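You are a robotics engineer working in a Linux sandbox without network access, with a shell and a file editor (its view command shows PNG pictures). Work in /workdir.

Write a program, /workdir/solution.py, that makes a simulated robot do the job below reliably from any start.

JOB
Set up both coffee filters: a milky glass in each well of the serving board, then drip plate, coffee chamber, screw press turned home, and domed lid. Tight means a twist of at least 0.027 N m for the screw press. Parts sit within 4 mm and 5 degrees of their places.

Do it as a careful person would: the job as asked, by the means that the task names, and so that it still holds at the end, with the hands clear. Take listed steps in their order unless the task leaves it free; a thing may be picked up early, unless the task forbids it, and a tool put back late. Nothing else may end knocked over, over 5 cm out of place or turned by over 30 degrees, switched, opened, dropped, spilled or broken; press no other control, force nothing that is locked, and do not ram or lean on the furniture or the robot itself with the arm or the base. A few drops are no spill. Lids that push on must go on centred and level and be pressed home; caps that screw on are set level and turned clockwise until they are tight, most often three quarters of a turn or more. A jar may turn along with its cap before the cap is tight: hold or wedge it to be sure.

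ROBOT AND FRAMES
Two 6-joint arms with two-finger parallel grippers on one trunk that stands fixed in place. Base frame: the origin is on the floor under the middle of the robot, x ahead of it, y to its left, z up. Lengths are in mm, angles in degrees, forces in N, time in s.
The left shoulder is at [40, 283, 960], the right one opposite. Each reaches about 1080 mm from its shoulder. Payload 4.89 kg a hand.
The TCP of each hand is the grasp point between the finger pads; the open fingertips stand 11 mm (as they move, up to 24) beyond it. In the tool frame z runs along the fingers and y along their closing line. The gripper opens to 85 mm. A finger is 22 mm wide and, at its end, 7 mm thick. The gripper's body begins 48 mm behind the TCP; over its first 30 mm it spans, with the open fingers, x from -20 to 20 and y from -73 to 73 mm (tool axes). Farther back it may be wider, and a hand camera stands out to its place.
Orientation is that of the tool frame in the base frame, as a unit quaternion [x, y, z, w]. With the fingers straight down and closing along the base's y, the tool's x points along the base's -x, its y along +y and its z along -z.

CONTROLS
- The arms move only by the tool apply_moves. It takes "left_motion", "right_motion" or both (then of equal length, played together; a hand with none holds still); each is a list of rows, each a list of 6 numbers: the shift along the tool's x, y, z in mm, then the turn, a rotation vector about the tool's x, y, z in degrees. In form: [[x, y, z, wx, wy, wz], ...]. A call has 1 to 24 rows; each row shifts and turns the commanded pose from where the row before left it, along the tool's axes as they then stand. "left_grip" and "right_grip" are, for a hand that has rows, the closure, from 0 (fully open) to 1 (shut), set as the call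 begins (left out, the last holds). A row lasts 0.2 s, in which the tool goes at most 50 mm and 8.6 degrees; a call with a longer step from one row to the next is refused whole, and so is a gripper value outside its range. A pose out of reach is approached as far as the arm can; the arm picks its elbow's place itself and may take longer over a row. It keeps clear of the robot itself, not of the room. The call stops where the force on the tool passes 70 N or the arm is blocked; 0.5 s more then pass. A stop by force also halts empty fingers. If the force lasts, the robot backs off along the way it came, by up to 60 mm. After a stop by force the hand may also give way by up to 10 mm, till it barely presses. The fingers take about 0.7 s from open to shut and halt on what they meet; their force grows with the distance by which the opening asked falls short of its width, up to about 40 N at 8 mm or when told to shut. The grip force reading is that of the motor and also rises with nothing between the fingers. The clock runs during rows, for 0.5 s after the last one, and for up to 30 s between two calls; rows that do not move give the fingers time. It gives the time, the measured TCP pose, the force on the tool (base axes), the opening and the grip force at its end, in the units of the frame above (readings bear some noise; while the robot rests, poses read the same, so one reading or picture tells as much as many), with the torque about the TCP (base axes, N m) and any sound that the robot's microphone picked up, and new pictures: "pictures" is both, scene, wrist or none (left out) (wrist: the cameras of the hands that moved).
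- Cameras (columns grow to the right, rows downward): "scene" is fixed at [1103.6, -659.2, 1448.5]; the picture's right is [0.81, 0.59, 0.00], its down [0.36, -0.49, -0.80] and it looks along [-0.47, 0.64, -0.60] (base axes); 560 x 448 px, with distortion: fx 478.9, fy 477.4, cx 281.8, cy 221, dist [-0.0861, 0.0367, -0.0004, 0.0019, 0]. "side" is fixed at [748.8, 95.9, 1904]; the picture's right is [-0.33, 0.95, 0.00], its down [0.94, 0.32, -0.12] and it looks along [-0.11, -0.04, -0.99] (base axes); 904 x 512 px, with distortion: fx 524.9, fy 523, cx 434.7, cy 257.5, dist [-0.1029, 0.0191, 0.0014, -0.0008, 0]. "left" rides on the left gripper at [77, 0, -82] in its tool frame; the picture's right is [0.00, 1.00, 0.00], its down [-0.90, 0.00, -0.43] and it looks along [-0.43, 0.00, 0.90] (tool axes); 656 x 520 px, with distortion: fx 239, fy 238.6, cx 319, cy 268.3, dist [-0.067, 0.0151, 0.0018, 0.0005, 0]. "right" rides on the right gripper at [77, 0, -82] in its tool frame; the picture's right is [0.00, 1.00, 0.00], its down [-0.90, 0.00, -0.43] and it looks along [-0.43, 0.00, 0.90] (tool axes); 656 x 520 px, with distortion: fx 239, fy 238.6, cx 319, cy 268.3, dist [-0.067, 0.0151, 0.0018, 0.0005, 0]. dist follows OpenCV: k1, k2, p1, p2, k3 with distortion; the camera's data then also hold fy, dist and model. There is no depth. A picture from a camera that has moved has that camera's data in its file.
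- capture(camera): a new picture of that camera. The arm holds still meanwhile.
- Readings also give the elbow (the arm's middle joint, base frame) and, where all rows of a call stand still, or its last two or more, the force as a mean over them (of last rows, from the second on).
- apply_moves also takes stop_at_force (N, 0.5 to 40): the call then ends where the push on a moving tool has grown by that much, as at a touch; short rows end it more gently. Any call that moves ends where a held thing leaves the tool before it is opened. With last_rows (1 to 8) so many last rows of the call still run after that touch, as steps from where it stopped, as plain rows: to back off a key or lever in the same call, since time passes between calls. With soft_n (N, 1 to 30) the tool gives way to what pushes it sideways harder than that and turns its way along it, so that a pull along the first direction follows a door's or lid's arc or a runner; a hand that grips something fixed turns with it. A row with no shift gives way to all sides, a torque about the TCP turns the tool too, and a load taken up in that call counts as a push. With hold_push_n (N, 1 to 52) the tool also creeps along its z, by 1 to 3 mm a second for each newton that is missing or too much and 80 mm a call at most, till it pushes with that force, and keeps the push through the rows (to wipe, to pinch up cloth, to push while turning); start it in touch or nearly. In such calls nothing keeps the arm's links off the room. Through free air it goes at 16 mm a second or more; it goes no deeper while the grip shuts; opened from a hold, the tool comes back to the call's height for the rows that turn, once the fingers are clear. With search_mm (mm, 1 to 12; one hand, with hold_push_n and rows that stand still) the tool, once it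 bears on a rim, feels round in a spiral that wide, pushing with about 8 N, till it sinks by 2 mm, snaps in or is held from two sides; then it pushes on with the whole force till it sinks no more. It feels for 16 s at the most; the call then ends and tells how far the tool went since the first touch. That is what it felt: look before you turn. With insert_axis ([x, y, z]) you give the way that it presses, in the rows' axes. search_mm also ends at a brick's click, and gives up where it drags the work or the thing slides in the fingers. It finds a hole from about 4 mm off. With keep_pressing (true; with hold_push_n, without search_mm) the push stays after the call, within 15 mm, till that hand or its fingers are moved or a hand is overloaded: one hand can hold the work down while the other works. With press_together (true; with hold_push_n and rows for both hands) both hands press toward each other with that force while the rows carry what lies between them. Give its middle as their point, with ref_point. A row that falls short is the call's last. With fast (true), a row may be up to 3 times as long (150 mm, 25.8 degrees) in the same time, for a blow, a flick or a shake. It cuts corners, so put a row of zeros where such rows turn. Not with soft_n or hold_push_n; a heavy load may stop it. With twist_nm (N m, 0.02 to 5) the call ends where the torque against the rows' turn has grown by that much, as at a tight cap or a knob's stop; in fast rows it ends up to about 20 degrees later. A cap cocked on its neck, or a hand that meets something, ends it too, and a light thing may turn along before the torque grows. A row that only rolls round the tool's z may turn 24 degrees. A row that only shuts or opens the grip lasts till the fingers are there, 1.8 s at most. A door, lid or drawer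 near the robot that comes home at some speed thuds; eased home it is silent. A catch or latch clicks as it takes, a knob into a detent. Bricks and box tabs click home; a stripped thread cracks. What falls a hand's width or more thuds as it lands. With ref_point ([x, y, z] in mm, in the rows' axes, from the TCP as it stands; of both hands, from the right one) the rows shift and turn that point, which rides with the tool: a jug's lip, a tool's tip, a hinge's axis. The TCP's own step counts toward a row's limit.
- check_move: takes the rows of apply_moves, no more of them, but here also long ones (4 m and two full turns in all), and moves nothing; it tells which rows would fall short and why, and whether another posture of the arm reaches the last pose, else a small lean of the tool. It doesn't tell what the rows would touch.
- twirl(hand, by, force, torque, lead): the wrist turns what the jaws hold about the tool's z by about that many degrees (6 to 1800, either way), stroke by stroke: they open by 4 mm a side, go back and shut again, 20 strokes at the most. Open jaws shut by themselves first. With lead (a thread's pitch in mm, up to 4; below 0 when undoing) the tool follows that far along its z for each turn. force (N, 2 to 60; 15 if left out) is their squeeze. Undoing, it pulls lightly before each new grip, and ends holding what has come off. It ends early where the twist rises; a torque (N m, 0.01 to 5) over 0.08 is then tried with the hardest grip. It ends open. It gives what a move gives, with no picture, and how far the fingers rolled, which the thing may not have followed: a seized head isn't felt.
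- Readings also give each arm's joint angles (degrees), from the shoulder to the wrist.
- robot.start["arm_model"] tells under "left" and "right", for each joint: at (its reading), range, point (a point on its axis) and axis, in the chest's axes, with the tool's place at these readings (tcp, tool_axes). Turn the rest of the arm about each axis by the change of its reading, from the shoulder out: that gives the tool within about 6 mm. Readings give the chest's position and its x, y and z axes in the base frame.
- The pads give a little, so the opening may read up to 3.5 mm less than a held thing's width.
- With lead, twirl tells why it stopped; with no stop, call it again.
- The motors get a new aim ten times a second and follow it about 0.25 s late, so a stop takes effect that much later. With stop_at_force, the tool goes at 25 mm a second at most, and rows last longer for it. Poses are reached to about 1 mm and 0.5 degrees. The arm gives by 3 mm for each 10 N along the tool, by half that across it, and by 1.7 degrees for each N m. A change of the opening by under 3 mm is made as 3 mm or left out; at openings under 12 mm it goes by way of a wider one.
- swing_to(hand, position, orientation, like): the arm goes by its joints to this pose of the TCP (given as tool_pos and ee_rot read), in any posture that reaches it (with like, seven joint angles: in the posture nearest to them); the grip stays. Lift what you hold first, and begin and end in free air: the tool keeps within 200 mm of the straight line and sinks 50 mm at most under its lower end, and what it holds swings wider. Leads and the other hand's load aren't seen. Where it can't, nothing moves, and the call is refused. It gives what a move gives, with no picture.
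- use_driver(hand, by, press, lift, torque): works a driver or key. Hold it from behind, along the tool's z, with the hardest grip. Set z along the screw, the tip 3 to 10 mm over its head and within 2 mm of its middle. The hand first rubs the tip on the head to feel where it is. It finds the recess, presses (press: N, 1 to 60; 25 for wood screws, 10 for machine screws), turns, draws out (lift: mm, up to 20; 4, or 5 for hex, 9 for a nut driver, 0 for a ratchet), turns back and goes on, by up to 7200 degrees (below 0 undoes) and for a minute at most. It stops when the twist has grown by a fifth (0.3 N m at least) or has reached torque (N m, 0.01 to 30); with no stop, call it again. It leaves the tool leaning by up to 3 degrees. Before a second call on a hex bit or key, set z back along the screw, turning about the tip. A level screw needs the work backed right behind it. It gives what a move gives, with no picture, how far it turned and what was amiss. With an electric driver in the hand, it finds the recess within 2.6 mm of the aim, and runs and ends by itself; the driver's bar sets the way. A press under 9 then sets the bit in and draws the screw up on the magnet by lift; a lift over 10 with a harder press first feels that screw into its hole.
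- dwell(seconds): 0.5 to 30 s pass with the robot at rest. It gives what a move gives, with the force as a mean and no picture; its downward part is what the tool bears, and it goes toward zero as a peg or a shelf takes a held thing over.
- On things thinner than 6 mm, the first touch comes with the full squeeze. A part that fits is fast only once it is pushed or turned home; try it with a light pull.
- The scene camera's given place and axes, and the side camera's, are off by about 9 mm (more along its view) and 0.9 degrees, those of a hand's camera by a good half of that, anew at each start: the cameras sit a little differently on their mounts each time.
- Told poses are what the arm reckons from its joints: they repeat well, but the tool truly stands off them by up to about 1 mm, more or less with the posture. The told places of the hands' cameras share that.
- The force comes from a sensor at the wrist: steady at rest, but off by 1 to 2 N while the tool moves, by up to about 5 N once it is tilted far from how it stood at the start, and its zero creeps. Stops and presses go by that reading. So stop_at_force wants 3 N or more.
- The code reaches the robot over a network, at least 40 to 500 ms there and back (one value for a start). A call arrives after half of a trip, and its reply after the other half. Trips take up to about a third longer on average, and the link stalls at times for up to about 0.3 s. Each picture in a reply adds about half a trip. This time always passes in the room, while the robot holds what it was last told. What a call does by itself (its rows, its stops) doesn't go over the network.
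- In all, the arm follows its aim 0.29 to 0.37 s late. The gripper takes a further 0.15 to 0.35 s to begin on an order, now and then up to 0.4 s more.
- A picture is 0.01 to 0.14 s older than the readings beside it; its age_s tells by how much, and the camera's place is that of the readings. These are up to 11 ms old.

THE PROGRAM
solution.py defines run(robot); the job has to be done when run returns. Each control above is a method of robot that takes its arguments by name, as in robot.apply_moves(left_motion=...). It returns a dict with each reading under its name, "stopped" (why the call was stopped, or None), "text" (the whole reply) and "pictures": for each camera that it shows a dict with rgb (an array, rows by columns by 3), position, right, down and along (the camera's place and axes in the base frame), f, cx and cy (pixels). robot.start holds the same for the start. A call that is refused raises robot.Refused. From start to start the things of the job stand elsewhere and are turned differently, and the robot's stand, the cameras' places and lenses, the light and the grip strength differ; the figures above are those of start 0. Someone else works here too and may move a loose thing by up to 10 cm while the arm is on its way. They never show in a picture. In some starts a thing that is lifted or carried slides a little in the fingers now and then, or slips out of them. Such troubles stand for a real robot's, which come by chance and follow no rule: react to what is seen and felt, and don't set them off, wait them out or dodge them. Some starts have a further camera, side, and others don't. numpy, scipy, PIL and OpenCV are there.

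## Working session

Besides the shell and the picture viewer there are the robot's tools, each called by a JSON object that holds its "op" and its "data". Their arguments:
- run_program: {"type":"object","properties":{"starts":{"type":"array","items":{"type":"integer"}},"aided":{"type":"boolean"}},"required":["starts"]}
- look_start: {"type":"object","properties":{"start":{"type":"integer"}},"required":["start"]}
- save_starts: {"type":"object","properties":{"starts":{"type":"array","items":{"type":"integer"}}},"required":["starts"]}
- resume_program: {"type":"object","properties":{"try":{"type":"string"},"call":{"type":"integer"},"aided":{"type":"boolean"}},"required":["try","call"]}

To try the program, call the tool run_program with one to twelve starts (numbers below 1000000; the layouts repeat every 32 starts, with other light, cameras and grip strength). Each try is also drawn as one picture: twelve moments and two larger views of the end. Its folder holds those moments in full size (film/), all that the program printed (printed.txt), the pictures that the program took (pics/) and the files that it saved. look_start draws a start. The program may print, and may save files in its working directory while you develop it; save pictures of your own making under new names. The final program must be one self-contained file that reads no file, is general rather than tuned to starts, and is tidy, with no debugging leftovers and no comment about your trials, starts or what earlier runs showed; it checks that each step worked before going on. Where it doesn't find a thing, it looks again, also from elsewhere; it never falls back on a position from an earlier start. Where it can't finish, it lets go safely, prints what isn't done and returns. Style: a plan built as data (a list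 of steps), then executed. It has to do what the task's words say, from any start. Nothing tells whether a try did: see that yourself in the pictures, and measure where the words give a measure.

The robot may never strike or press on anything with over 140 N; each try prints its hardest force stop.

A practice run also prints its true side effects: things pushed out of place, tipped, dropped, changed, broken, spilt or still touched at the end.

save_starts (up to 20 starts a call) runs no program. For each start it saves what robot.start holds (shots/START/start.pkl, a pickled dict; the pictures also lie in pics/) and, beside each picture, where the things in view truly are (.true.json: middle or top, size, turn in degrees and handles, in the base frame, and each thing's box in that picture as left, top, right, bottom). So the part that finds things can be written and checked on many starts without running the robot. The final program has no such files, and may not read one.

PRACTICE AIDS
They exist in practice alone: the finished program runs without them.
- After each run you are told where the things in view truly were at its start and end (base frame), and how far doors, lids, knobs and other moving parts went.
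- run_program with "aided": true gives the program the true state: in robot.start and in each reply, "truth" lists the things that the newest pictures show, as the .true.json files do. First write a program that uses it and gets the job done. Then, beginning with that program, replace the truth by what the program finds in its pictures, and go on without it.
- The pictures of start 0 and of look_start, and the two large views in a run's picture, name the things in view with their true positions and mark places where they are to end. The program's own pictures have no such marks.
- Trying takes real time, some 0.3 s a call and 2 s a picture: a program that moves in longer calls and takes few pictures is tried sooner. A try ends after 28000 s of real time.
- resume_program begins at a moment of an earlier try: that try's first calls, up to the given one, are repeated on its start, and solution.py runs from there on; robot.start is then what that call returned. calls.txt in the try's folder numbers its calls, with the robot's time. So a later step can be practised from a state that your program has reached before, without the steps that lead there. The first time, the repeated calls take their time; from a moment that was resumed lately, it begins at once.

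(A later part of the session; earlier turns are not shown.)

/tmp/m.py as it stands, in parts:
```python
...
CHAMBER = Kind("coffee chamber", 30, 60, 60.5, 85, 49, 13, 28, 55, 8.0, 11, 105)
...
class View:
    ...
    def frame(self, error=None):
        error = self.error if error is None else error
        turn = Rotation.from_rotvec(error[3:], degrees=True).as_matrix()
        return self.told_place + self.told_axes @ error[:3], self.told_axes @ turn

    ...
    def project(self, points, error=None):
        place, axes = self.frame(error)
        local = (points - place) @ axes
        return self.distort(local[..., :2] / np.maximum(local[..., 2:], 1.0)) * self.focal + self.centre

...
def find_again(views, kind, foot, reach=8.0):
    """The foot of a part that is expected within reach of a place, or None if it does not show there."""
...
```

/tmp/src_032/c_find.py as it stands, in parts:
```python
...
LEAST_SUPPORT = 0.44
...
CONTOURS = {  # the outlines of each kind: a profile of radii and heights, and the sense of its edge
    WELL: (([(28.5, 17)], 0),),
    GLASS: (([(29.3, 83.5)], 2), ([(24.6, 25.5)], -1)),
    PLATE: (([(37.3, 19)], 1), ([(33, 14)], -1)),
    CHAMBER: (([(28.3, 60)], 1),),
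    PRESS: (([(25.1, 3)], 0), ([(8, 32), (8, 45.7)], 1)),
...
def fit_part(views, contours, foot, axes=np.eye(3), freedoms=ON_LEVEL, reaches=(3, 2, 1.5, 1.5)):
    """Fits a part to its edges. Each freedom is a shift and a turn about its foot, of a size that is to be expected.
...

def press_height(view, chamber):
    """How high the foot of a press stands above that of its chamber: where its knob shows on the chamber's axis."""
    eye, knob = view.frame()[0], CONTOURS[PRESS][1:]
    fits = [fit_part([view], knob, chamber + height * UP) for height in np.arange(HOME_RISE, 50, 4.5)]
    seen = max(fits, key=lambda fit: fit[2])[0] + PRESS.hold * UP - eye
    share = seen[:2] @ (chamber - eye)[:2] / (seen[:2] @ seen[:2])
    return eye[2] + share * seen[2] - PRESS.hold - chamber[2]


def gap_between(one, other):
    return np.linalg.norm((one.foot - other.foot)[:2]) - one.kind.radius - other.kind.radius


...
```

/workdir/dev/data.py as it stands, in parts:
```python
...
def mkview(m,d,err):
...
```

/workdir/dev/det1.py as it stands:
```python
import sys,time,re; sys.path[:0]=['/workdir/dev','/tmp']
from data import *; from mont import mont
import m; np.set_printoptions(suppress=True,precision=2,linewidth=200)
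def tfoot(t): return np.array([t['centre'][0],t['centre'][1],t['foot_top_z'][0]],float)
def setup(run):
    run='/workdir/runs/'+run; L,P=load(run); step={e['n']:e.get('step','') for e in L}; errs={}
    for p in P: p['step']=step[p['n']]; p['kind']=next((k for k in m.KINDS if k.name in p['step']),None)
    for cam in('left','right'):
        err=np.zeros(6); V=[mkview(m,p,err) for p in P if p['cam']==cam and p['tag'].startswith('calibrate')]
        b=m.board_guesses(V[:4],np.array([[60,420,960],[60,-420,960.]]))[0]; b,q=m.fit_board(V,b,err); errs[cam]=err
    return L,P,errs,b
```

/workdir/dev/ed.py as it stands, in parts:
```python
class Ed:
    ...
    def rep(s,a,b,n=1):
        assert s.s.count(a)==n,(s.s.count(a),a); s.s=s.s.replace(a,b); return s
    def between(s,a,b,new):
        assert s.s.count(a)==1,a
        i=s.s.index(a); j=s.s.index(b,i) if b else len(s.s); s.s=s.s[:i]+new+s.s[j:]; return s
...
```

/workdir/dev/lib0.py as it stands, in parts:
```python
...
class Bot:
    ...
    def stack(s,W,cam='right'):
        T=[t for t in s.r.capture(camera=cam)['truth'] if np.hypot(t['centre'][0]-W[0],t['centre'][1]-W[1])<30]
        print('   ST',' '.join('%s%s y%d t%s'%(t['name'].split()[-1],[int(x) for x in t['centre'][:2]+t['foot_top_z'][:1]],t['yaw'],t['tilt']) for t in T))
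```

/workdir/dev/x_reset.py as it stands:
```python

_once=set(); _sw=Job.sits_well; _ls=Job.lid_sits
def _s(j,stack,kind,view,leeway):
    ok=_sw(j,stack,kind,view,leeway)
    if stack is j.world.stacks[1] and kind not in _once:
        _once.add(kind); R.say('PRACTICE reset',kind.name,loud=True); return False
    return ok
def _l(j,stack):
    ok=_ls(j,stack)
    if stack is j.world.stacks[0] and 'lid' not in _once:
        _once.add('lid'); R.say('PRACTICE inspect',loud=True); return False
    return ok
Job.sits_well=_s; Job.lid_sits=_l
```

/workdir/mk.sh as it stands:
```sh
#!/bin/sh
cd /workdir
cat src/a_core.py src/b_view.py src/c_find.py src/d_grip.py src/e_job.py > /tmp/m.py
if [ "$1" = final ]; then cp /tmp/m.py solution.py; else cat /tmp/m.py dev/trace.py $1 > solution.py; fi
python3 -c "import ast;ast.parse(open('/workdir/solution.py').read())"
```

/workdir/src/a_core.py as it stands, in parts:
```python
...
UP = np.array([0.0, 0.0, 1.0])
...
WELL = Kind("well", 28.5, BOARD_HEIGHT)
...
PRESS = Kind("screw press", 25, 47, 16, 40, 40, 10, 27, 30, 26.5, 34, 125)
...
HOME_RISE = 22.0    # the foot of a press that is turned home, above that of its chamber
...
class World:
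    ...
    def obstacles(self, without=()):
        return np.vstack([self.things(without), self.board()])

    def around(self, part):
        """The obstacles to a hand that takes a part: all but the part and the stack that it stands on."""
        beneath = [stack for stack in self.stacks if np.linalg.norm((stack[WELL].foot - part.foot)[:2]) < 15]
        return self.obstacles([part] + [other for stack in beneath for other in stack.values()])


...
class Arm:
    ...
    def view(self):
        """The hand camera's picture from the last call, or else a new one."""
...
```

```bash
cd /workdir && cat src/d_grip.py && cat dev/trace.py
```

```text
# ---------------------------------------------------------------- choosing poses

TURNS = np.arange(-165.0, 166.0, 15.0)
HOPELESS = 1e4


@dataclass
class Grip:
    """How an arm is to take a part."""
    cost: float
    arm: Arm
    part: Part
    yaw: float
    lean: float

    def pose(self):
        return hand_at(self.part.upright_foot(), grip_offset(self.part.kind, self.lean), self.yaw, self.lean)


def pose_costs(arm, poses, lift, opening, obstacles, load=NO_LOAD):
    """What each of some poses costs in reach, also when lifted, and in room."""
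    spare = np.minimum(arm.spare(poses), arm.spare(raised(poses, lift)))
    gap = arm.clearance(poses, opening, obstacles, load)
    return 0.8 * np.maximum(0, 25 - spare) + 2 * np.maximum(0, 20 - gap) + HOPELESS * ((spare < 3) | (gap < 2))


def rated_poses(arm, foot, offset, lean, *conditions):
    """The hand's poses all round a part, and what each costs."""
    poses = hand_at(foot, offset, arm.heading(foot) + TURNS, lean)
    return poses, pose_costs(arm, poses, *conditions) + 0.03 * abs(TURNS)


def setting_poses(arm, part, stack, offset, lean):
    kind, obstacles = part.kind, arm.world.obstacles([part, *stack.values()])
    seat = stack[GOES_ON[kind]].foot + kind.rise * UP
    return rated_poses(arm, seat, offset, lean, kind.lip + 30, release_opening(kind), obstacles)


def release_opening(kind):
    return min(FULL_OPENING, kind.width + (10 if kind is PRESS else 20))


def hover_height(world, part):
    """How far above its grip a hand stands clear of a part and of its neighbours."""
    return max(world.top + 110 - part.foot[2], part.kind.height + 25) - part.kind.floor


def best_grip(arms, part, stack, failed_yaws=()):
    """The arm, yaw and lean that best take a part and set it on a stack."""
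    kind, world, best = part.kind, arms[0].world, None
    obstacles = world.around(part)
    for lean in sorted(np.arange(-kind.max_lean, kind.max_lean + 1, 5.0), key=abs):
        if best and best.cost < abs(lean):
            break
        offset = grip_offset(kind, lean)
        for arm in arms:
            picks, pick_costs = rated_poses(arm, part.upright_foot(), offset, lean, hover_height(world, part) - 10,
                                            kind.opening, obstacles)
            pick_costs += 4 * sum(abs(wrap(picks[:, 3] - yaw)) < 25 for yaw in failed_yaws)
            set_costs = setting_poses(arm, part, stack, offset, lean)[1]
            costs = pick_costs + np.min(set_costs + 0.03 * abs(TURNS[:, None] - TURNS), axis=1)
            cost = costs.min() + abs(lean) + 0.5 * max(0, lean - 10)
            if best is None or cost < best.cost:
                best = Grip(cost, arm, part, picks[costs.argmin(), 3], lean)
    return best


def sighting_poses(arm, place, under, kind):
    """Poses near the one that sets a load, from which the camera sees past it to its seat; the best first."""
    shifts = np.vstack([ring(radius, kind.lip + 35, 12)[0] for radius in (45, 70, 95)])
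    poses = arm.within_reach(arm.overhead(place + np.pad(shifts, ((0, 0), (0, 2))), kind.width), 5)
    centres, radii = arm.balls(poses, kind.width, arm.load)
    eyes = (poses[:, :3] + tool_axes(poses) @ arm.camera_place)[:, None]
    rays = under.foot + ring(under.kind.radius, under.kind.height, 16)[0] - eyes
    rays /= np.linalg.norm(rays, axis=-1, keepdims=True)
    squares = np.sum((centres - eyes) ** 2, -1) - (radii + 3) ** 2
    hidden = np.einsum("nri,nbi->nrb", rays, centres - eyes) > np.sqrt(np.where(squares > 900, squares, np.inf))[:, None]
    hidden = hidden.any(-1) | (rays @ tool_axes(place) @ arm.camera_axes[:, 2] < 0.75)
    costs = 100 * hidden.mean(1) + 30 * rays[..., 2].mean(1) + 0.05 * np.linalg.norm((poses - place)[:, :3], axis=1)
    chosen = []
    for pose in poses[np.argsort(costs)]:
        if all(np.linalg.norm(pose - other) > 40 for other in chosen):
            chosen.append(pose)
    return chosen


def best_stroke(arms, stack):
    """The arm, the lean and the rising yaws between which a hand turns a press farthest in one stroke."""
    foot, choices = stack[CHAMBER].foot + PRESS.rise * UP, []
    for arm, lean in itertools.product(arms, (0, 5, 10, 15, 20)):
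        widest = 90 if lean else 165
        poses = hand_at(foot, grip_offset(PRESS, lean), arm.heading(foot) + np.arange(-widest, widest + 1, 5), lean)
        room = arm.clearance(poses, release_opening(PRESS), arm.world.obstacles(stack.values()))
        runs, count = label((arm.spare(poses) > 4) & (room > 5))
        for run in range(1, count + 1):
            yaws = poses[runs == run, 3]
            choices.append((np.ptp(yaws) - lean + 0.01 * arm.spare(poses).max(), arm, lean, yaws[0], yaws[-1]))
    merit, *stroke = max(choices, key=lambda choice: choice[0], default=[0])
    if merit < 40:
        raise Unfinished("no hand has the reach and the room to turn it")
    return stroke


# ---------------------------------------------------------------- standing a fallen part up

LEANS = np.arange(-55, 56, 5)
BODY_GRIPS = {  # the height of the grip, the width there, and the tilt from which the part rights itself
    GLASS: (65, 59, 10), PLATE: (9, 78, 25), CHAMBER: (38, 57, 15), PRESS: (40, 16, 20), LID: (5, 66, 35)}
TURNOVER_LIFT = 60


@dataclass
class Turnover:
    """How an arm is to take a fallen part, and how to let it down again."""
    cost: float
    arm: Arm
    take: np.ndarray
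    width: float
    pitch: float      # the part's tilt ahead of the hand, or None if it is taken by its two ends
    put: np.ndarray = None
    load: np.ndarray = None


def body_opening(width):
    return min(FULL_OPENING, width + 20)


def body_offset(width, lean):
    """The TCP of a hand at yaw 0 that holds a part by its body, seen from the place of that grip."""
    return tool_axes(np.r_[0, 0, 0, 0, lean])[:, 2] * (10 - fingertip(width))


def body_load(kind, upright_lean):
    height, width, _ = BODY_GRIPS[kind]
    return load_balls(kind, height * UP + body_offset(width, upright_lean), upright_lean)


def body_grips(part):
    """The ways to close the fingers on a fallen part: the height on its axis, the width, the yaw and the pitch."""
    kind, (height, width, _) = part.kind, BODY_GRIPS[part.kind]
    for turn in range(0, 360, 30 if part.tilt() > 165 else 180):
        ahead = np.hypot(*part.up[:2]) * np.cos(np.radians(turn))
        yield height, width, part.bearing() + turn, np.degrees(np.arctan2(ahead, part.up[2]))
    if kind in (PRESS, LID) and 70 < part.tilt() < 120:
        yield from ((kind.height / 2, kind.height, part.bearing() + turn, None) for turn in (90, 270))


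def body_takes(arm, part):
    """The turnovers, so far without a place to put it, that an arm can begin on a fallen part."""
    world, lifts = arm.world, np.arange(0.0, 9.0, 2.0)
    ground, things = np.vstack([world.board(), [*part.foot[:2], 3000, world.top]]), world.things([part])
    for (height, width, yaw, pitch), lean in itertools.product(body_grips(part), LEANS):
        pose = arm.unwound(hand_at(part.foot + height * part.up, body_offset(width, lean), yaw, lean))
        poses, opening = np.array([raised(pose, lift) for lift in lifts]), body_opening(width)
        low = np.minimum(arm.clearance(poses, width, ground), arm.clearance(poses, opening, ground)) < 1.5
        costs = pose_costs(arm, poses, TURNOVER_LIFT, opening, things) + 3 * lifts + HOPELESS * low
        meets_palm = part.kind is GLASS and abs(lean + pitch) > 115
        if costs.min() < HOPELESS and not meets_palm:
            yield Turnover(costs.min() + 0.01 * lean ** 2, arm, poses[costs.argmin()], width, pitch)


def free_spots(world, part):
    """Roomy spots on the counter, among the places where the parts stood, not far from a part."""
    places, obstacles = np.array(world.places), world.obstacles([part])
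    grid = level_grid(places.min(0)[:2], places.max(0)[:2], world.top, 15).reshape(-1, 3)
    spots = np.vstack([places, np.r_[part.middle()[:2], world.top], grid[Delaunay(places[:, :2]).find_simplex(grid[:, :2]) >= 0]])
    room, chosen = room_around(spots, obstacles) - part.kind.radius, []
    for number in np.argsort(0.08 * np.linalg.norm(spots - part.foot, axis=1) - np.minimum(room, 45)):
        if room[number] > 8 and all(np.linalg.norm(spots[number] - other) > 45 for other in chosen):
            chosen.append(spots[number])
    return chosen[:12]


def best_turnover(arms, part, shunned):
    """The best way to stand a fallen part on a free spot, or else to lay it there so that it can be stood up."""
    kind, world, (height, width, rights_itself) = part.kind, arms[0].world, BODY_GRIPS[part.kind]
    spots, obstacles, body = free_spots(world, part), world.obstacles([part]), body_points(kind) - height * UP

    @functools.cache
    def puts(arm, lean, pitch, width):
        above = max(21, -np.min(body @ [-np.sin(np.radians(pitch)), 0, np.cos(np.radians(pitch))]))
        rated = [rated_poses(arm, spot + above * UP, body_offset(width, lean), lean, TURNOVER_LIFT,
                             body_opening(width), obstacles, body_load(kind, lean + pitch)) for spot in spots]
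        return tuple(np.concatenate(column) for column in zip(*rated))

    def endings(way):
        """The lean and the pitch at which the part may be let down, and what that costs."""
        if way.pitch is None:
            yield way.take[4], 90, 600
            return
        for lean in LEANS:
            pitch = 5 * round(wrap(way.take[4] + way.pitch - lean) / 5)
            if abs(pitch) <= rights_itself:
                yield lean, 0, 0.01 * lean ** 2 + 15 * abs(pitch) / rights_itself
            elif (lean == way.take[4] and abs(pitch) <= 120) or (abs(way.pitch) > 120 and 70 <= abs(pitch) <= 95):
                yield lean, pitch, 300 + abs(pitch) + puts(way.arm, -pitch / 2, pitch, width)[1]

    ways = []
    for way in (way for arm in arms if spots for way in body_takes(arm, part)):
        way.cost += 150 * sum(np.linalg.norm(way.take - other) < 12 for other in shunned)
        for lean, pitch, extra in endings(way):
            poses, costs = puts(way.arm, lean, pitch, way.width)
            costs = way.cost + costs + extra + 0.05 * np.linalg.norm(poses - way.take, axis=1)
            ways.append(replace(way, cost=costs.min(), put=poses[costs.argmin()], load=body_load(kind, lean + pitch)))
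    best = min(ways, key=lambda way: way.cost, default=None)
    if best is None or best.cost >= HOPELESS:
        raise Unfinished(f"the {kind.name} has fallen where no hand has the reach and the room to stand it up")
    return best


# ---------------------------------------------------------------- a part in the fingers

STILL_SEATED = 0.62


class Hold:
    """A part between the fingers. Its seat there is its foot and its axis, as two rows in the tool frame."""

    def __init__(self, grip, view):
        self.arm, self.part, self.kind = grip.arm, grip.part, grip.part.kind
        self.pads = np.array([0, 0, fingertip(self.kind.width) - self.kind.bite])
        place, axes = view.hand
        seat = np.array([self.part.foot - place, self.part.up]) @ axes * [1, 0, 1]
        self.bias = 0
        if np.allclose(self.part.up, UP):
            foot, _, support = fit_part([view], CONTOURS[self.kind], self.part.foot, reaches=(5, 3, 2, 1.5, 1.5))
            if support > LEAST_SUPPORT and abs(axes[:, 1] @ (foot - place)) < 1.5:
                seat[0] = (foot - place) @ axes
            self.bias = self.measure(view, seat, 1.0)[0] - seat
        else:
            seat = self.measure(view, seat, 2.0)[0]
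        self.sit(seat)
        self.first_support = max(0.5, self.measure(view, seat, 0.1)[1])

    def sit(self, seat):
        self.seat = seat
        self.arm.load = load_balls(self.kind, self.offset, self.lean)

    @property
    def lean(self):
        """The hand's lean that has the part upright."""
        return np.degrees(np.arctan2(-self.seat[1, 0], -self.seat[1, 2]))

    @property
    def offset(self):
        return -tool_axes(np.r_[0, 0, 0, 0, self.lean]) @ self.seat[0]

    def foot(self):
        place, axes = self.arm.aim
        return place + axes @ self.seat[0]

    def measure(self, view, seat, play):
        """The seat that a view shows within some play of a guess, and how well it shows there."""
        place, axes = view.hand
        foot, up = (seat + self.bias) @ axes.T
        turn = lambda axis, lever: np.r_[np.cross(np.radians(axis), lever), axis]
        freedoms = play * np.array([np.r_[axes[:, 0], 0, 0, 0], np.r_[axes[:, 2], 0, 0, 0],
                                    turn(0.4 * axes[:, 1], foot - axes @ self.pads),
                                    turn(0.4 * np.cross(axes[:, 1], up), -self.kind.hold * up)])
        foot, frame, support = fit_part([view], CONTOURS[self.kind], place + foot, axes_along(up), freedoms,
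                                        (4, 3, 2, 1.5) if play > 1 else (2, 1.5))
        return np.array([foot - place, frame[:, 2]]) @ axes - self.bias, support

    def slid_seats(self):
        """Seats that the part may have slid or swung to between the pads."""
        downs = np.arange(-10.5, self.kind.height - self.kind.hold + self.kind.bite - 2, 3.5)
        pivot = np.array([self.pads, np.zeros(3)])
        for swing, aside, down in itertools.product((0, -8, 8, -16, 16), (0, -3, 3), downs):
            seat = pivot + Rotation.from_euler("y", swing, degrees=True).apply(self.seat - pivot)
            seat[0] += [aside, 0, 0] - down * self.seat[1]
            yield seat

    def gripped(self):
        return abs(self.arm.read("grip_width") - self.kind.width) < 5

    def make_sure(self):
        if not self.gripped():
            raise Mishap(f"the {self.kind.name} has left the fingers")

    def support(self, view):
        """How well a view shows the part where it sat before, as a share of how well it showed when it was taken."""
        self.make_sure()
        return self.measure(view, self.seat, 0.1)[1] / self.first_support

    def follow(self, view):
        """Follows the part where it has slid. Tells whether it shows in the fingers."""
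        def clearest(seats):
            fits = [self.measure(view, seat, 2.0) for seat in seats]
            return sorted(fits, key=lambda fit: np.linalg.norm(fit[0] - self.seat, axis=1) @ [0.005, 1.7] - fit[1])

        before = self.support(view)
        if before < 0.75:
            seat, support = clearest(seat for seat, _ in clearest(self.slid_seats())[:12])[0]
            if support / self.first_support > max(before + 0.3, 0.8):
                self.sit(seat)
                return True
        return before > STILL_SEATED


# ---------------------------------------------------------------- a press in its chamber

RISING_TWIST, TIGHT_TWIST = 0.06, 0.036    # N m; the job asks for 0.027
MOST_TURNING = 9 * 360


class Knob:
    """A hand that works the knob of a press. Its push keeps the chamber from turning along."""

    def __init__(self, arms, stack):
        self.arm, self.lean, self.low, self.high = best_stroke(arms, stack)
        self.chamber, self.middle = stack[CHAMBER], (self.low + self.high) / 2
        self.yaw, self.depth, self.turned = self.middle, 6.0, 0.0

    def off_centre(self):
        return self.chamber.foot - self.arm.well_below(self.chamber.foot)

    def pose(self, yaw, height):
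        """The hand's pose at a height above the knob, drawn a little toward the axis of the well."""
        aside = self.off_centre()
        axis = self.chamber.foot - aside * min(1, 2 / (np.linalg.norm(aside) + 1e-6))
        return hand_at(axis + (PRESS.rise - 1.5 + height) * UP, grip_offset(PRESS, self.lean), yaw, self.lean)

    def approach(self):
        self.arm.grip(PRESS.width + 10)
        path = self.arm.within_reach([self.pose(self.middle, height) for height in (28, 20, 12, 6, 0)])
        if self.arm.glide(path, 5, stop_at_force=6):
            raise Unfinished("the fingers do not get round the knob")

    def roll(self, end, height=0.0, **options):
        count = int(np.ceil(abs(end - self.yaw) / (8 if self.lean else 23))) + 1
        stopped = self.arm.follow([self.pose(yaw, height) for yaw in np.linspace(self.yaw, end, count)], **options)
        self.yaw = np.clip(self.arm.pose[3], self.low, self.high) if stopped else end
        return stopped

    def pinch(self, yaw):
        self.roll(yaw)
        if abs(self.arm.grip(0) - PRESS.width) > 4:
            raise Unfinished("the fingers miss the knob")

    def bear_down(self, push):
        unloaded = self.arm.read("contact_force")[2]
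        for _ in range(3):
            self.arm.glide([self.pose(self.yaw, -self.depth)], 4)
            force = self.arm.read("contact_force")[2] - unloaded
            if abs(force - push) < 1.2:
                break
            self.depth = np.clip(self.depth + 0.5 * (push - force), 2, 0.8 * push)

    def let_go(self):
        self.arm.glide([self.pose(self.yaw, 0)], 5)
        self.arm.grip(PRESS.width + 9)

    def twist(self):
        """The twist that the last move ended with. It fades while the hand rests, which gives its zero."""
        ended_with, zeros = self.arm.read("ft_torque")[2], []
        for _ in range(3):
            self.arm.call([[0.0] * 6])
            zeros.append(self.arm.read("ft_torque")[2])
        return ended_with - np.mean(zeros)

    def stroke(self, start, push):
        """One long turn clockwise. Tells whether the twist rose."""
        self.pinch(start)
        self.bear_down(push)
        rose = self.roll(self.low, -self.depth, twist_nm=RISING_TWIST) or self.twist() > TIGHT_TWIST
        self.turned += start - self.yaw
        self.let_go()
        return bool(rose)

    def tighten(self, push):
        """A short turn that no stop ends, as a stop lets the hand spring back. Tells whether the twist lasts."""
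        self.pinch(self.high)
        self.bear_down(push)
        twists = []
        for share in (0.7, 0.8, 0.9, 1.0):
            self.roll(self.high - share * min(70, self.high - self.low), -self.depth)
            twists.append(self.twist())
        self.let_go()
        return np.median(twists) > TIGHT_TWIST

    def turn_until_tight(self, push):
        span = self.high - self.low
        starts = itertools.cycle((self.high, self.high - min(80, span / 3)))
        strokes = itertools.islice(starts, int(MOST_TURNING / span * 1.3) + 1)
        return any(self.stroke(start, push) and self.tighten(push) for start in strokes)

    def centre(self):
        """Two pinches across each other draw the filter back over its well."""
        for yaw in (min(self.high, self.middle + 90), self.middle):
            self.pinch(yaw)
            self.arm.grip(PRESS.width + 9)


# ======== development tracing
import pickle, sys, time as _time, traceback
class Rec:
    def __init__(s,robot):
        s.r=robot; s.start=robot.start; s.Refused=robot.Refused; s.log=[]; s.n=0; s.truth=robot.start.get('truth') or []; s.last=robot.start; s.lines=[]; s.step=''
        s.log.append(dict(n=0,name='start',tag='',reply={k:v for k,v in robot.start.items() if k!='pictures'},pics=list(robot.start['pictures'])))
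    def say(s,*a,loud=False):
        l='%3d %5.0fs '%(s.n,s.last.get('t',0))+' '.join(str(np.round(x,1)) if isinstance(x,np.ndarray) else '%.2f'%x if isinstance(x,float) else str(x) for x in a); s.lines.append(l)
        if loud: print(l[:200])
    def __getattr__(s,name):
        def f(**k):
            fr=sys._getframe(); names=[]
            while fr: names.append(fr.f_code.co_name); fr=fr.f_back
            tag='/'.join(n for n in names[::-1] if n in vars(Job) or n in vars(Knob) or n in('look_from','look_at','grip'))
            try: r=getattr(s.r,name)(**k)
            except s.Refused as e: s.say('REFUSED',tag,e,k,loud=True); raise
            s.n+=1
            if 't' in r: s.last=r
            if r.get('pictures'): s.truth=r.get('truth') or []
            s.log.append(dict(n=s.n,name=name,tag=tag,step=s.step,args=k,reply={a:b for a,b in r.items() if a!='pictures'},pics=list(r.get('pictures') or {})))
            extra=[l for l in r['text'].split('\n') if not l.startswith(('t:','left','right','chest','taken','stopped in row'))]
            st=r.get('stopped'); usual=st and ('as much as was asked' in st or 'amount asked' in st)
            if extra or (st and not (usual and ('lower' in tag or 'turn_until' in tag or 'put_aside' in tag))): s.say('!!',tag,st,extra,loud=True)
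            if 'turn_until' in tag and 'twist_nm' in k:
                sd='left' if 'left_motion' in k else 'right'; s.say('    stroke',r[sd+'_tool_pos'],r[sd+'_contact_force'],r[sd+'_joint angles'][6],bool(st))
            return r
        return f
    def near(s,name,foot,h):
        T=[t for t in s.truth if t['name']==name]
        if not T: return None,None
        t=min(T,key=lambda t:np.linalg.norm(np.array(t['centre'])-foot-[0,0,h/2])); return np.array(t['centre'])-[0,0,h/2],t['tilt']
R=None
def _wrap(owner,name,after):
    f=getattr(owner,name) if owner else globals()[name]
    def g(*a,**k):
        r=f(*a,**k); after(r,*a,**k); return r
    if owner: setattr(owner,name,g)
    else: globals()[name]=g
def _cmp(kind,foot):
    t,tilt=R.near(kind.name,foot,kind.height); return ('',) if t is None else ('err',foot-t,'tilt',tilt)
_wrap(None,'fit_board',lambda r,v,b,e=None:R.say('board',r[0],r[1],'' if e is None else np.array(e)))
_wrap(None,'find_again',lambda r,v,k,f,reach=0:R.say('   again',k.name,None,f,*_cmp(k,f),loud=True) if r is None else R.say('   again',k.name,r,'moved',(r-f)[:2],*_cmp(k,r)))
_wrap(None,'find_askew',lambda r,v,p:R.say('   askew',p.kind.name,*((r[0],r[1]*57.3,*_cmp(p.kind,r[0])) if r else (None,)),loud=True))
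_wrap(None,'press_height',lambda r,v,c:R.say('   press height',float(r),*_cmp(PRESS,c+r*UP)))
_wrap(None,'best_stroke',lambda r,*a:R.say('   stroke',r[0].side,*r[1:]))
_wrap(Job,'take_stock',lambda r,j:[R.say('   part',p.kind.name,p.foot) for p in j.world.loose]+[R.say('   clutter',c) for c in j.world.clutter])
_wrap(Job,'reach_for',lambda r,j,g,wary:R.say('  reach',r,g.arm.side,'cost',float(g.cost),g.pose(),loud=not r))
_wrap(Job,'search',lambda r,j,p:R.say('  searched',p.kind.name,p.middle(),float(p.tilt()),*_cmp(p.kind,p.middle()-p.kind.height/2*UP),loud=True))
_wrap(None,'fit_any_way',lambda r,v,p:len(v)==2 and R.say('  confirm',p.kind.name,float(r[1]),r[0].middle(),float(r[0].tilt()),loud=r[1]<0.6))
_wrap(None,'best_turnover',lambda r,a,p,s:R.say('  turnover',r.arm.side,float(r.cost),r.take,r.put,loud=True))
_wrap(Job,'lower',lambda r,j,seat,yaw,wary:R.say('  lowered',r,j.hold.foot()-seat,'seat',seat,'yaw',float(yaw),loud=not r))
_wrap(Job,'sits_well',lambda r,j,st,k,v,l:R.say('  sits',k.name,r,'off',(st[k].foot-st[GOES_ON[k]].foot)[:2],'tilt',float(np.degrees(np.arccos(fit_part([v],CONTOURS[k],st[k].foot,freedoms=NEARLY_LEVEL)[1][2,2]))),'true',*R.near(k.name,st[k].foot,k.height),loud=not r))
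_notice=Job.notice
def _n(j,views,middle,reach):
    old={p:p.foot for p in j.world.loose}; seen=_notice(j,views,middle,reach)
    for p in seen:
        if np.linalg.norm(p.foot-old[p])>4: R.say('  MOVED',p.kind.name,old[p],p.foot,*_cmp(p.kind,p.foot),loud=True)
    return seen
Job.notice=_n
def _true_seat(h,view):
    place,axes=view.hand; t,tilt=R.near(h.kind.name,place+axes@h.seat[0],h.kind.height)
    return ('',) if t is None else ('true',axes.T@(t-place)-h.first_seat[0],tilt)
def _h0(r,h,g,v):
    h.first_seat=h.seat; ts=_true_seat(h,v); h.true0=ts[1] if len(ts)>1 else np.zeros(3); R.say('   hold',h.seat[0],float(h.lean),'bias',(h.bias+np.zeros((2,3)))[0],float(h.first_support),*ts)
_wrap(Hold,'__init__',_h0)
def _sup(r,h,v):
    ts=_true_seat(h,v)
    if len(ts)>1: ts=('true',ts[1]-h.true0,ts[2])
    R.say('   support',h.kind.name,float(r),*ts,loud=r<0.7 or (len(ts)>1 and (np.linalg.norm(ts[1])>2.8 or ts[2]>2)))
_wrap(Hold,'support',_sup)
_follow=Hold.follow
def _f(h,v):
    old=h.seat; ok=_follow(h,v)
    if h.seat is not old or not ok: R.say('   SLID',ok,(h.seat-h.first_seat)[0],(h.seat-h.first_seat)[1]*57.3,float(h.measure(v,h.seat,0.1)[1]/h.first_support),loud=True)
    return ok
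Hold.follow=_f
_wrap(Knob,'twist',lambda r,k:R.say('    twist %.3f'%r,'push',k.arm.read('contact_force')[2],'yaw',float(k.yaw),'z',k.arm.read('tool_pos')[2]))
_wrap(Knob,'tighten',lambda r,k,p:R.say('   tighten',r,'turned',int(k.turned),[l.split()[3] for l in R.lines[-7:] if 'twist' in l],loud=True))
_make_plan=make_plan
def make_plan():
    def traced(s):
        def act(job,*a):
            R.step=s.title; R.say('==',s.title); t=_time.process_time(); s.action(job,*a); R.say('   cpu',_time.process_time()-t)
        return Step(s.title,act,s.arguments)
    return [traced(s) for s in _make_plan()]
_run=run
def run(robot):
    global R
    R=Rec(robot); np.set_printoptions(suppress=True,linewidth=200)
    try: _run(R)
    except Exception: R.say(traceback.format_exc()); raise
    finally:
        import resource; R.say('max rss MB',resource.getrusage(0).ru_maxrss//1024,'cpu',_time.process_time())
        pickle.dump(R.log,open('log.pkl','wb')); open('trace.txt','w').write('\n'.join(R.lines)+'\n')
```

```bash
cd /workdir && cp -r src /tmp/src_038 && cat > /tmp/p1.py <<'EOF'
import sys; sys.path.insert(0,'dev')
from ed import Ed
with Ed('a_core.py') as e:
    e.rep('''    def around(self, part):
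        """The obstacles to a hand that takes a part: all but the part and the stack that it stands on."""
        beneath = [stack for stack in self.stacks if np.linalg.norm((stack[WELL].foot - part.foot)[:2]) < 15]
        return self.obstacles([part] + [other for stack in beneath for other in stack.values()])
''','''    def stack_under(self, part):
        return next((stack for stack in self.stacks if np.linalg.norm((stack[WELL].foot - part.foot)[:2]) < 15), {})

    def around(self, part):
        """The obstacles to a hand that takes a part: all but the part and the stack that it stands on."""
        return self.obstacles([part, *self.stack_under(part).values()])
''')
with Ed('c_find.py') as e:
    e.between('def press_height(view, chamber):','def gap_between','''def find_press(view, chamber):
    """The foot of a press in a chamber, which hides all but its knob, or None if that does not show on the axis."""
    eye, knob = view.frame()[0], CONTOURS[PRESS][1:]
    fits = [fit_part([view], knob, chamber + height * UP) for height in np.arange(HOME_RISE, 64, 4.5)]
    foot, _, support = max(fits, key=lambda fit: fit[2])
    ray = foot + PRESS.hold * UP - eye
    seen = eye + ray * (ray[:2] @ (chamber - eye)[:2]) / (ray[:2] @ ray[:2])
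    on_axis = support > LEAST_SUPPORT and np.linalg.norm((seen - chamber)[:2]) < 4
    return np.r_[chamber[:2], seen[2] - PRESS.hold] if on_axis else None


''')
EOF
cat dev/ed.py; grep -n "press height" runs/03[3-8]*/*/trace.txt | awk '{print $(NF-7),$(NF-6),$(NF-5),$(NF-4),$(NF-3),$(NF-2)}' | head -50; ls runs | tail -8; ls runs/038*/; ls runs/038*/* | head -30
```

```text
class Ed:
    def __init__(s,name): s.p='/workdir/src/'+name; s.s=open(s.p).read()
    def rep(s,a,b,n=1):
        assert s.s.count(a)==n,(s.s.count(a),a); s.s=s.s.replace(a,b); return s
    def between(s,a,b,new):
        assert s.s.count(a)==1,a
        i=s.s.index(a); j=s.s.index(b,i) if b else len(s.s); s.s=s.s[:i]+new+s.s[j:]; return s
    def __enter__(s): return s
    def __exit__(s,*e):
        if e[0] is None: open(s.p,'w').write(s.s)
036_start47
037_start36
037_start46
037_start47
038_start64
038_start65
038_start66
038_start67
runs/038_start64/:
calls.txt
film
film.png
log.pkl
pics
printed.txt
solution.py
trace.txt

runs/038_start65/:
calls.txt
film
film.png
log.pkl
pics
printed.txt
solution.py
trace.txt

runs/038_start66/:
calls.txt
film
film.png
log.pkl
pics
printed.txt
solution.py
trace.txt

runs/038_start67/:
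calls.txt
film
film.png
log.pkl
pics
printed.txt
solution.py
trace.txt
runs/038_start64/calls.txt
runs/038_start64/film.png
runs/038_start64/log.pkl
runs/038_start64/printed.txt
runs/038_start64/solution.py
runs/038_start64/trace.txt
runs/038_start65/calls.txt
runs/038_start65/film.png
runs/038_start65/log.pkl
runs/038_start65/printed.txt
runs/038_start65/solution.py
runs/038_start65/trace.txt
runs/038_start66/calls.txt
runs/038_start66/film.png
runs/038_start66/log.pkl
runs/038_start66/printed.txt
runs/038_start66/solution.py
runs/038_start66/trace.txt
runs/038_start67/calls.txt
runs/038_start67/film.png
runs/038_start67/log.pkl
runs/038_start67/printed.txt
runs/038_start67/solution.py
runs/038_start67/trace.txt

runs/038_start64/film:
00_0s.png
01_31s.png
02_66s.png
03_123s.pnggrep: runs/03[3-8]*/*/trace.txt: No such file or directory
```

```bash
cd /workdir && cat dev/holdtest2.py | head -50; grep -h "press height" runs/03[3-8]_*/trace.txt | head -70; ls runs/038_start64/pics | head
```

```text
import sys; sys.path[:0]=['/workdir/dev']
from det1 import *
import types,pickle,os,itertools
CASES={'037_start47':[759],'023_start9':[171],'024_start9':[171,245],'032_start36':[214],'037_start36':[101],'036_start41':[177],'036_start46':[51,52,53],'036_start47':[86],'032_start42':[25,28],'016_start10':[171],'019_start4':[101],'020_start14':[37],'020_start33':[24],'024_start4':[122]}
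if not os.path.exists('/tmp/cases.pkl'):
    C=[]
    for run,ns in CASES.items():
        L,P,errs,b=setup(run)
        for n in ns:
            p=[p for p in P if p['n']==n][0]; g=[q for q in P if q['n']<n and q['tag'].endswith('pick/grip')][-1]
            C.append((run,n,p['kind'].name,errs[p['cam']],{**g,'kind':0},{**p,'kind':0}))
    pickle.dump(C,open('/tmp/cases.pkl','wb'))
tot=[]
for run,n,kn,err,g,p in pickle.load(open('/tmp/cases.pkl','rb')):
    k=[k for k in m.KINDS if k.name==kn][0]
    def at(p):
        v=mkview(m,p,err); t=min([t for t in p['truth'] if t['name']==kn],key=lambda t:np.linalg.norm(np.array(t['centre'])-v.hand[0]))
        return v,t,types.SimpleNamespace(read=lambda n,p=p:p['reply'][p['cam']+'_'+n],aim=v.hand)
    v,t,arm=at(g); foot=m.find_again([v],k,tfoot(t)+[0,0,.1],3)
    h=m.Hold(types.SimpleNamespace(arm=arm,part=m.Part(k,tfoot(t) if foot is None else foot)),v); e0=(h.foot()+k.height/2*m.UP-t['centre'])@v.hand[1]
    v,t,h.arm=at(p); axes=v.hand[1]; old=h.seat; s0=h.support(v); t0=time.time(); ok=h.follow(v); up=axes@h.seat[1]; e=(h.foot()+k.height/2*up-t['centre'])@axes-e0
    tilt=m.Part(k,0,up).tilt(); tot.append(np.r_[abs(e),abs(tilt-t['tilt'])])
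    print(run,n,kn[-7:],'%.2f %.2f'%(s0,h.support(v)),ok,'moved',(h.seat-old)[0].round(1),'tilt %.1f'%tilt,t['tilt'],'err',e.round(1),'%.1fs'%(time.time()-t0))
print(np.mean(tot,0))
153   478s    press height 25.87 err [-0.4  0.8 -0.3] tilt 0
214   599s    press height 22.01 err [0.3 0.9 0.8] tilt 0
244   693s    press height 25.63 err [ 0.5  1.2 -0.5] tilt 0
306   816s    press height 22.20 err [-0.4  1.1  1. ] tilt 0
157   484s    press height 25.86 err [-1.4 -0.2 -0.7] tilt 0
218   607s    press height 21.81 err [-1.6  0.   0.3] tilt 0
247   696s    press height 25.74 err [ 0.1 -0.6 -0.8] tilt 0
309   817s    press height 21.35 err [-0.1 -1.  -0.2] tilt 0
107   309s    press height 26.38 err [-1.1 -2.3 -0.6] tilt 0
171   430s    press height 22.55 err [-0.8 -1.2  0.6] tilt 0
184   463s    press height 25.58 err [ 0.9 -0.6 -1.4] tilt 0
331   756s    press height 21.35 err [ 0.6 -0.1 -0.6] tilt 0
104   310s    press height 29.29 err [-1.5 -0.7  3.2] tilt 0
165   432s    press height 21.83 err [-1.4 -0.3  0.8] tilt 0
178   466s    press height 25.81 err [ 0.2  0.8 -0.3] tilt 0
332   794s    press height 22.41 err [-1.7 -0.7  1.3] tilt 0
104   300s    press height 25.70 err [-2.3  0.4 -0.8] tilt 0
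167   420s    press height 22.95 err [-1.8  0.2  1.5] tilt 0
180   452s    press height 27.24 err [-0.5  0.2  0.8] tilt 0
327   753s    press height 21.94 err [-2.1  0.8  0.5] tilt 0
104   319s    press height 25.85 err [-1.2  0.5 -1.3] tilt 0
166   444s    press height 22.40 err [-1.2  0.2  0.2] tilt 0
179   477s    press height 26.44 err [-0.8  0.3 -0.7] tilt 0
327   788s    press height 22.00 err [-0.9 -0.3 -0.2] tilt 0
123   355s    press height 29.67 err [-0.5 -1.2  2.7] tilt 0
187   471s    press height 24.58 err [-0.9 -1.3  2.6] tilt 0
206   498s    press height 22.21 err [-0.3 -1.4  0.2] tilt 0
219   530s    press height 26.86 err [-0.1  0.4 -0.1] tilt 0
374   838s    press height 21.48 err [-0.2 -1.4 -0.5] tilt 0
105   348s    press height 26.73 err [-0.1  1.  -0.6] tilt 0
172   497s    press height 25.10 err [-0.3  1.5  2.7] tilt 0
191   532s    press height 22.24 err [-0.2  1.9 -0.1] tilt 0
204   568s    press height 28.80 err [-0.5  0.2  1.4] tilt 0
350   927s    press height 22.74 err [-0.7  1.7  0.4] tilt 0
108   368s    press height 25.82 err [-2.1 -0.3 -1.3] tilt 0
395   829s    press height 22.46 err [-1.8 -0.4  0.3] tilt 0
408   868s    press height 26.43 err [ 0.4 -0.4 -0.7] tilt 0
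833  1617s    press height 21.80 err [ 0.8 -0.7 -0.3] tilt 0
106   297s    press height 25.68 err [ 0.5 -1.7 -1.2] tilt 0
428   662s    press height 23.27 err [ 0.1 -1.3  1.4] tilt 0
441   695s    press height 27.58 err [ 0.2 -0.4  0.7] tilt 0
852  1242s    press height 21.57 err [-0.3 -1.1 -0.3] tilt 0
104   342s    press height 26.18 err [ 0.1  1.6 -1.6] tilt 0
307   668s    press height 22.88 err [-0.9  1.3  0.2] tilt 0
320   706s    press height 25.73 err [-0.2  0.9 -2. ] tilt 0
741  1429s    press height 22.41 err [-0.3  1.5 -0.3] tilt 0
137   380s    press height 26.16 err [-1.1 -0.1 -0.1] tilt 0
331   640s    press height 22.31 err [-1.8 -0.8  1.1] tilt 0
344   673s    press height 26.11 err [-0.2  0.2 -0.1] tilt 0
142   417s    press height 27.73 err [-0.4  1.1  0.7] tilt 0
336   708s    press height 22.03 err [-0.9  1.5  0. ] tilt 0
348   738s    press height 27.70 err [-0.7  1.3  0.7] tilt 0
143   444s    press height 26.17 err [-0.4  1.1  0.1] tilt 0
337   756s    press height 22.34 err [0.1 1.5 1.3] tilt 0
350   793s    press height 26.24 err [-0.9 -0.1  0.2] tilt 0
141   396s    press height 25.76 err [-0.2  1.  -1.1] tilt 0
336   668s    press height 22.68 err [-0.2  0.8  0.8] tilt 0
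349   702s    press height 26.47 err [-0.6  0.2 -0.4] tilt 0
000_left.json
000_left.png
000_right.json
000_right.png
000_scene.json
000_scene.png
000_side.json
000_side.png
002_right.json
002_right.png
```

```bash
cd /workdir && cat dev/det1.py; python3 /tmp/p1.py && grep -n "press_height" src/*.py dev/trace.py
```

```text
import sys,time,re; sys.path[:0]=['/workdir/dev','/tmp']
from data import *; from mont import mont
import m; np.set_printoptions(suppress=True,precision=2,linewidth=200)
def tfoot(t): return np.array([t['centre'][0],t['centre'][1],t['foot_top_z'][0]],float)
def setup(run):
    run='/workdir/runs/'+run; L,P=load(run); step={e['n']:e.get('step','') for e in L}; errs={}
    for p in P: p['step']=step[p['n']]; p['kind']=next((k for k in m.KINDS if k.name in p['step']),None)
    for cam in('left','right'):
        err=np.zeros(6); V=[mkview(m,p,err) for p in P if p['cam']==cam and p['tag'].startswith('calibrate')]
        b=m.board_guesses(V[:4],np.array([[60,420,960],[60,-420,960.]]))[0]; b,q=m.fit_board(V,b,err); errs[cam]=err
    return L,P,errs,b
src/e_job.py:319:            return self.still_there(under, view) and press_height(view, under.foot) < PRESS.rise + 5
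src/e_job.py:377:            low = self.still_there(chamber, view) and press_height(view, chamber.foot) < HOME_RISE + 2.5
dev/trace.py:46:_wrap(None,'press_height',lambda r,v,c:R.say('   press height',float(r),*_cmp(PRESS,c+r*UP)))
```

```bash
cd /workdir && ./mk.sh dev/x_reset.py; cat > dev/presstest.py <<'EOF'
import sys; sys.path[:0]=['/workdir/dev']
from det1 import *
import pickle,os
runs=sys.argv[1:]
for run in runs:
    L,P,errs,b=setup(run)
    for p in P:
        if p['cam'] not in errs: continue
        has=('turn' in p['step'] or (p['kind'] is m.PRESS and 'release' in p['tag']))
        none=(p['kind'] is m.CHAMBER and 'release' in p['tag'])
        if not(has or none): continue
        v=mkview(m,p,errs[p['cam']])
        T=[t for t in p['truth'] if t['name']==m.CHAMBER.name]
        if not T: continue
        t=min(T,key=lambda t:np.linalg.norm(np.array(t['centre'])-v.hand[0]))
        ch=m.find_again([v],m.CHAMBER,tfoot(t)+[0,0,.1],6)
        if ch is None: print(run,p['n'],'no chamber'); continue
        knob=m.CONTOURS[m.PRESS][1:]; eye=v.frame()[0]
        fits=[m.fit_part([v],knob,ch+h*m.UP) for h in np.arange(m.HOME_RISE,64,4.5)]
        f=m.find_press(v,ch); tp=[q for q in p['truth'] if q['name']==m.PRESS.name]
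        tp=min(tp,key=lambda q:np.linalg.norm(np.array(q['centre'])-ch)) if tp else None
        print(run,p['n'],'has' if has else 'NONE',p['tag'][-24:],np.array([x[2] for x in fits]),None if f is None else round(f[2]-ch[2],1),has and round(tp['foot_top_z'][0]-t['foot_top_z'][0],1))
EOF
python3 dev/presstest.py 036_start47 036_start41 036_start46 037_start36 038_start64 038_start65 2>&1 | tail -70
```

```text
036_start47 80 NONE arry_to/release/withdraw [0.16 0.16 0.2  0.12 0.28 0.16 0.12 0.28 0.2  0.24] None False
036_start47 92 NONE arry_to/release/withdraw [0.36 0.28 0.12 0.12 0.36 0.32 0.16 0.24 0.08 0.24] None False
036_start47 105 has arry_to/release/withdraw [0.48 0.44 0.44 0.44 0.36 0.12 0.2  0.12 0.04 0.32] 27.1 26.0
036_start47 106 has turn_home/look_from [0.44 0.44 0.4  0.36 0.32 0.16 0.16 0.08 0.08 0.16] None 26.0
036_start47 172 has turn_home/withdraw [0.4  0.44 0.48 0.32 0.12 0.16 0.2  0.08 0.12 0.12] 26.0 22.0
036_start47 191 has turn_home/withdraw [0.4  0.36 0.28 0.2  0.24 0.16 0.08 0.08 0.36 0.28] None 22.0
036_start47 204 has arry_to/release/withdraw [0.4  0.4  0.48 0.48 0.16 0.12 0.28 0.16 0.08 0.12] 27.4 26.0
036_start47 206 has turn_home/look_from [0.28 0.32 0.32 0.16 0.16 0.08 0.16 0.16 0.32 0.4 ] None 26.0
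036_start47 350 has turn_home/withdraw [0.36 0.36 0.28 0.12 0.16 0.08 0.24 0.32 0.32 0.4 ] None 22.0
036_start41 82 NONE arry_to/release/withdraw [0.2  0.2  0.2  0.08 0.16 0.24 0.28 0.24 0.24 0.24] None False
036_start41 94 NONE arry_to/release/withdraw [0.12 0.2  0.2  0.   0.2  0.12 0.08 0.24 0.16 0.12] None False
036_start41 107 has arry_to/release/withdraw [0.24 0.36 0.36 0.32 0.16 0.12 0.12 0.32 0.2  0.16] None 26.0
036_start41 108 has turn_home/look_from [0.48 0.48 0.48 0.32 0.24 0.16 0.2  0.16 0.12 0.28] 26.8 26.0
036_start41 171 has turn_home/withdraw [0.44 0.44 0.4  0.2  0.2  0.16 0.08 0.08 0.12 0.2 ] None 22.0
036_start41 184 has arry_to/release/withdraw [0.44 0.44 0.44 0.4  0.32 0.16 0.08 0.08 0.2  0.2 ] None 26.0
036_start41 185 has turn_home/look_from [0.24 0.32 0.12 0.2  0.12 0.08 0.16 0.16 0.24 0.28] None 26.0
036_start41 331 has turn_home/withdraw [0.24 0.16 0.16 0.16 0.12 0.16 0.2  0.28 0.2  0.24] None 22.0
036_start46 100 NONE arry_to/release/withdraw [0.24 0.16 0.16 0.08 0.16 0.16 0.28 0.2  0.2  0.16] None False
036_start46 111 NONE arry_to/release/withdraw [0.16 0.08 0.12 0.2  0.16 0.12 0.12 0.2  0.16 0.16] None False
036_start46 123 has arry_to/release/withdraw [0.36 0.44 0.44 0.44 0.16 0.16 0.08 0.04 0.08 0.2 ] None 26.0
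036_start46 124 has turn_home/look_from [0.4  0.44 0.44 0.36 0.16 0.16 0.08 0.08 0.32 0.12] None 26.0
036_start46 187 has turn_home/withdraw [0.36 0.4  0.44 0.28 0.16 0.16 0.12 0.12 0.08 0.24] None 22.0
036_start46 206 has turn_home/withdraw [0.4  0.4  0.4  0.32 0.2  0.16 0.08 0.12 0.2  0.28] None 22.0
036_start46 219 has arry_to/release/withdraw [0.4  0.4  0.4  0.36 0.16 0.08 0.08 0.08 0.16 0.24] None 26.0
036_start46 221 has turn_home/look_from [0.28 0.28 0.28 0.24 0.08 0.16 0.28 0.28 0.36 0.36] None 26.0
036_start46 374 has turn_home/withdraw [0.32 0.28 0.04 0.12 0.08 0.16 0.32 0.36 0.44 0.32] None 22.0
037_start36 83 NONE arry_to/release/withdraw [0.08 0.12 0.04 0.12 0.08 0.04 0.08 0.16 0.12 0.16] None False
037_start36 95 NONE arry_to/release/withdraw [0.2  0.16 0.2  0.2  0.2  0.16 0.04 0.08 0.   0.2 ] None False
037_start36 108 has arry_to/release/withdraw [0.24 0.32 0.28 0.2  0.12 0.16 0.2  0.16 0.16 0.24] None 26.0
037_start36 109 has turn_home/look_from [0.4  0.4  0.32 0.2  0.12 0.16 0.16 0.2  0.36 0.36] None 26.0
037_start36 395 has turn_home/withdraw [0.44 0.36 0.08 0.12 0.16 0.16 0.2  0.2  0.36 0.4 ] None 22.0
037_start36 408 has arry_to/release/withdraw [0.36 0.36 0.36 0.24 0.2  0.12 0.04 0.12 0.28 0.16] None 26.0
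037_start36 409 has turn_home/look_from [0.16 0.32 0.28 0.28 0.16 0.2  0.16 0.36 0.28 0.2 ] None 26.0
037_start36 833 has turn_home/withdraw [0.28 0.28 0.16 0.2  0.16 0.08 0.24 0.2  0.32 0.2 ] None 22.0
038_start64 101 NONE arry_to/release/withdraw [0.2  0.08 0.   0.16 0.2  0.12 0.12 0.   0.16 0.12] None False
038_start64 113 NONE arry_to/release/withdraw [0.12 0.08 0.08 0.12 0.16 0.08 0.08 0.08 0.2  0.12] None False
038_start64 124 NONE arry_to/release/withdraw [0.16 0.2  0.16 0.12 0.12 0.08 0.08 0.04 0.12 0.12] None False
038_start64 137 has arry_to/release/withdraw [0.24 0.32 0.24 0.16 0.2  0.12 0.08 0.12 0.2  0.16] None 26.0
038_start64 138 has turn_home/look_from [0.44 0.44 0.44 0.44 0.12 0.16 0.08 0.08 0.24 0.28] None 26.0
038_start64 331 has turn_home/withdraw [0.4  0.36 0.28 0.12 0.16 0.16 0.08 0.16 0.24 0.24] None 22.0
038_start64 344 has arry_to/release/withdraw [0.44 0.44 0.36 0.12 0.2  0.12 0.08 0.08 0.12 0.16] None 26.0
038_start65 104 NONE arry_to/release/withdraw [0.12 0.12 0.16 0.12 0.16 0.12 0.08 0.12 0.08 0.2 ] None False
038_start65 117 NONE arry_to/release/withdraw [0.04 0.08 0.12 0.12 0.12 0.16 0.12 0.16 0.2  0.08] None False
038_start65 129 NONE arry_to/release/withdraw [0.12 0.08 0.08 0.12 0.24 0.24 0.16 0.12 0.12 0.16] None False
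038_start65 142 has arry_to/release/withdraw [0.44 0.56 0.6  0.48 0.2  0.2  0.12 0.04 0.12 0.16] 27.9 26.0
038_start65 144 has turn_home/look_from [0.44 0.44 0.44 0.28 0.2  0.16 0.08 0.24 0.16 0.32] None 26.0
038_start65 336 has turn_home/withdraw [0.4  0.4  0.32 0.12 0.16 0.16 0.16 0.24 0.36 0.32] None 22.0
038_start65 348 has arry_to/release/withdraw [0.52 0.48 0.44 0.36 0.2  0.2  0.2  0.08 0.16 0.12] 26.8 26.0
```

```bash
cd /workdir && cat dev/mont.py; cat > /tmp/v.py <<'EOF'
import sys; sys.path[:0]=['/workdir/dev']
from det1 import *
import cv2
ims=[]
for run,ns in (('036_start41',[94,107,185,331]),('037_start36',[95,108,409,833]),('036_start47',[92,172,206,350])):
    L,P,errs,b=setup(run)
    for n in ns:
        p=[p for p in P if p['n']==n][0]; v=mkview(m,p,errs[p['cam']])
        t=min([t for t in p['truth'] if t['name']==m.CHAMBER.name],key=lambda t:np.linalg.norm(np.array(t['centre'])-v.hand[0]))
        c=v.project(tfoot(t)[None]+55*m.UP)[0].astype(int)
        im=v.rgb[c[1]-70:c[1]+70,c[0]-70:c[0]+70]
        ims.append(cv2.resize(im,(350,350),interpolation=cv2.INTER_CUBIC))
cv2.imwrite('/tmp/o.png',np.vstack([np.hstack(ims[i:i+4]) for i in (0,4,8)])[...,::-1])
EOF
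python3 /tmp/v.py
```

```text
import cv2,numpy as np
def mont(ims,n,out,scale=1,labels=None):
    ims=[np.ascontiguousarray(i if i.ndim==3 else np.dstack([i]*3)).astype(np.uint8) for i in ims]
    if scale!=1: ims=[cv2.resize(i,None,fx=scale,fy=scale,interpolation=cv2.INTER_CUBIC if scale>1 else cv2.INTER_AREA) for i in ims]
    if labels:
        for i,l in zip(ims,labels): cv2.putText(i,str(l),(3,14),0,0.45,(255,255,0),1)
    H=max(i.shape[0] for i in ims);W=max(i.shape[1] for i in ims)
    ims=[np.pad(i,((0,H-i.shape[0]),(0,W-i.shape[1]),(0,0))) for i in ims]
    while len(ims)%n: ims.append(np.zeros_like(ims[0]))
    cv2.imwrite(out,np.vstack([np.hstack(ims[k:k+n]) for k in range(0,len(ims),n)])[...,::-1])
```

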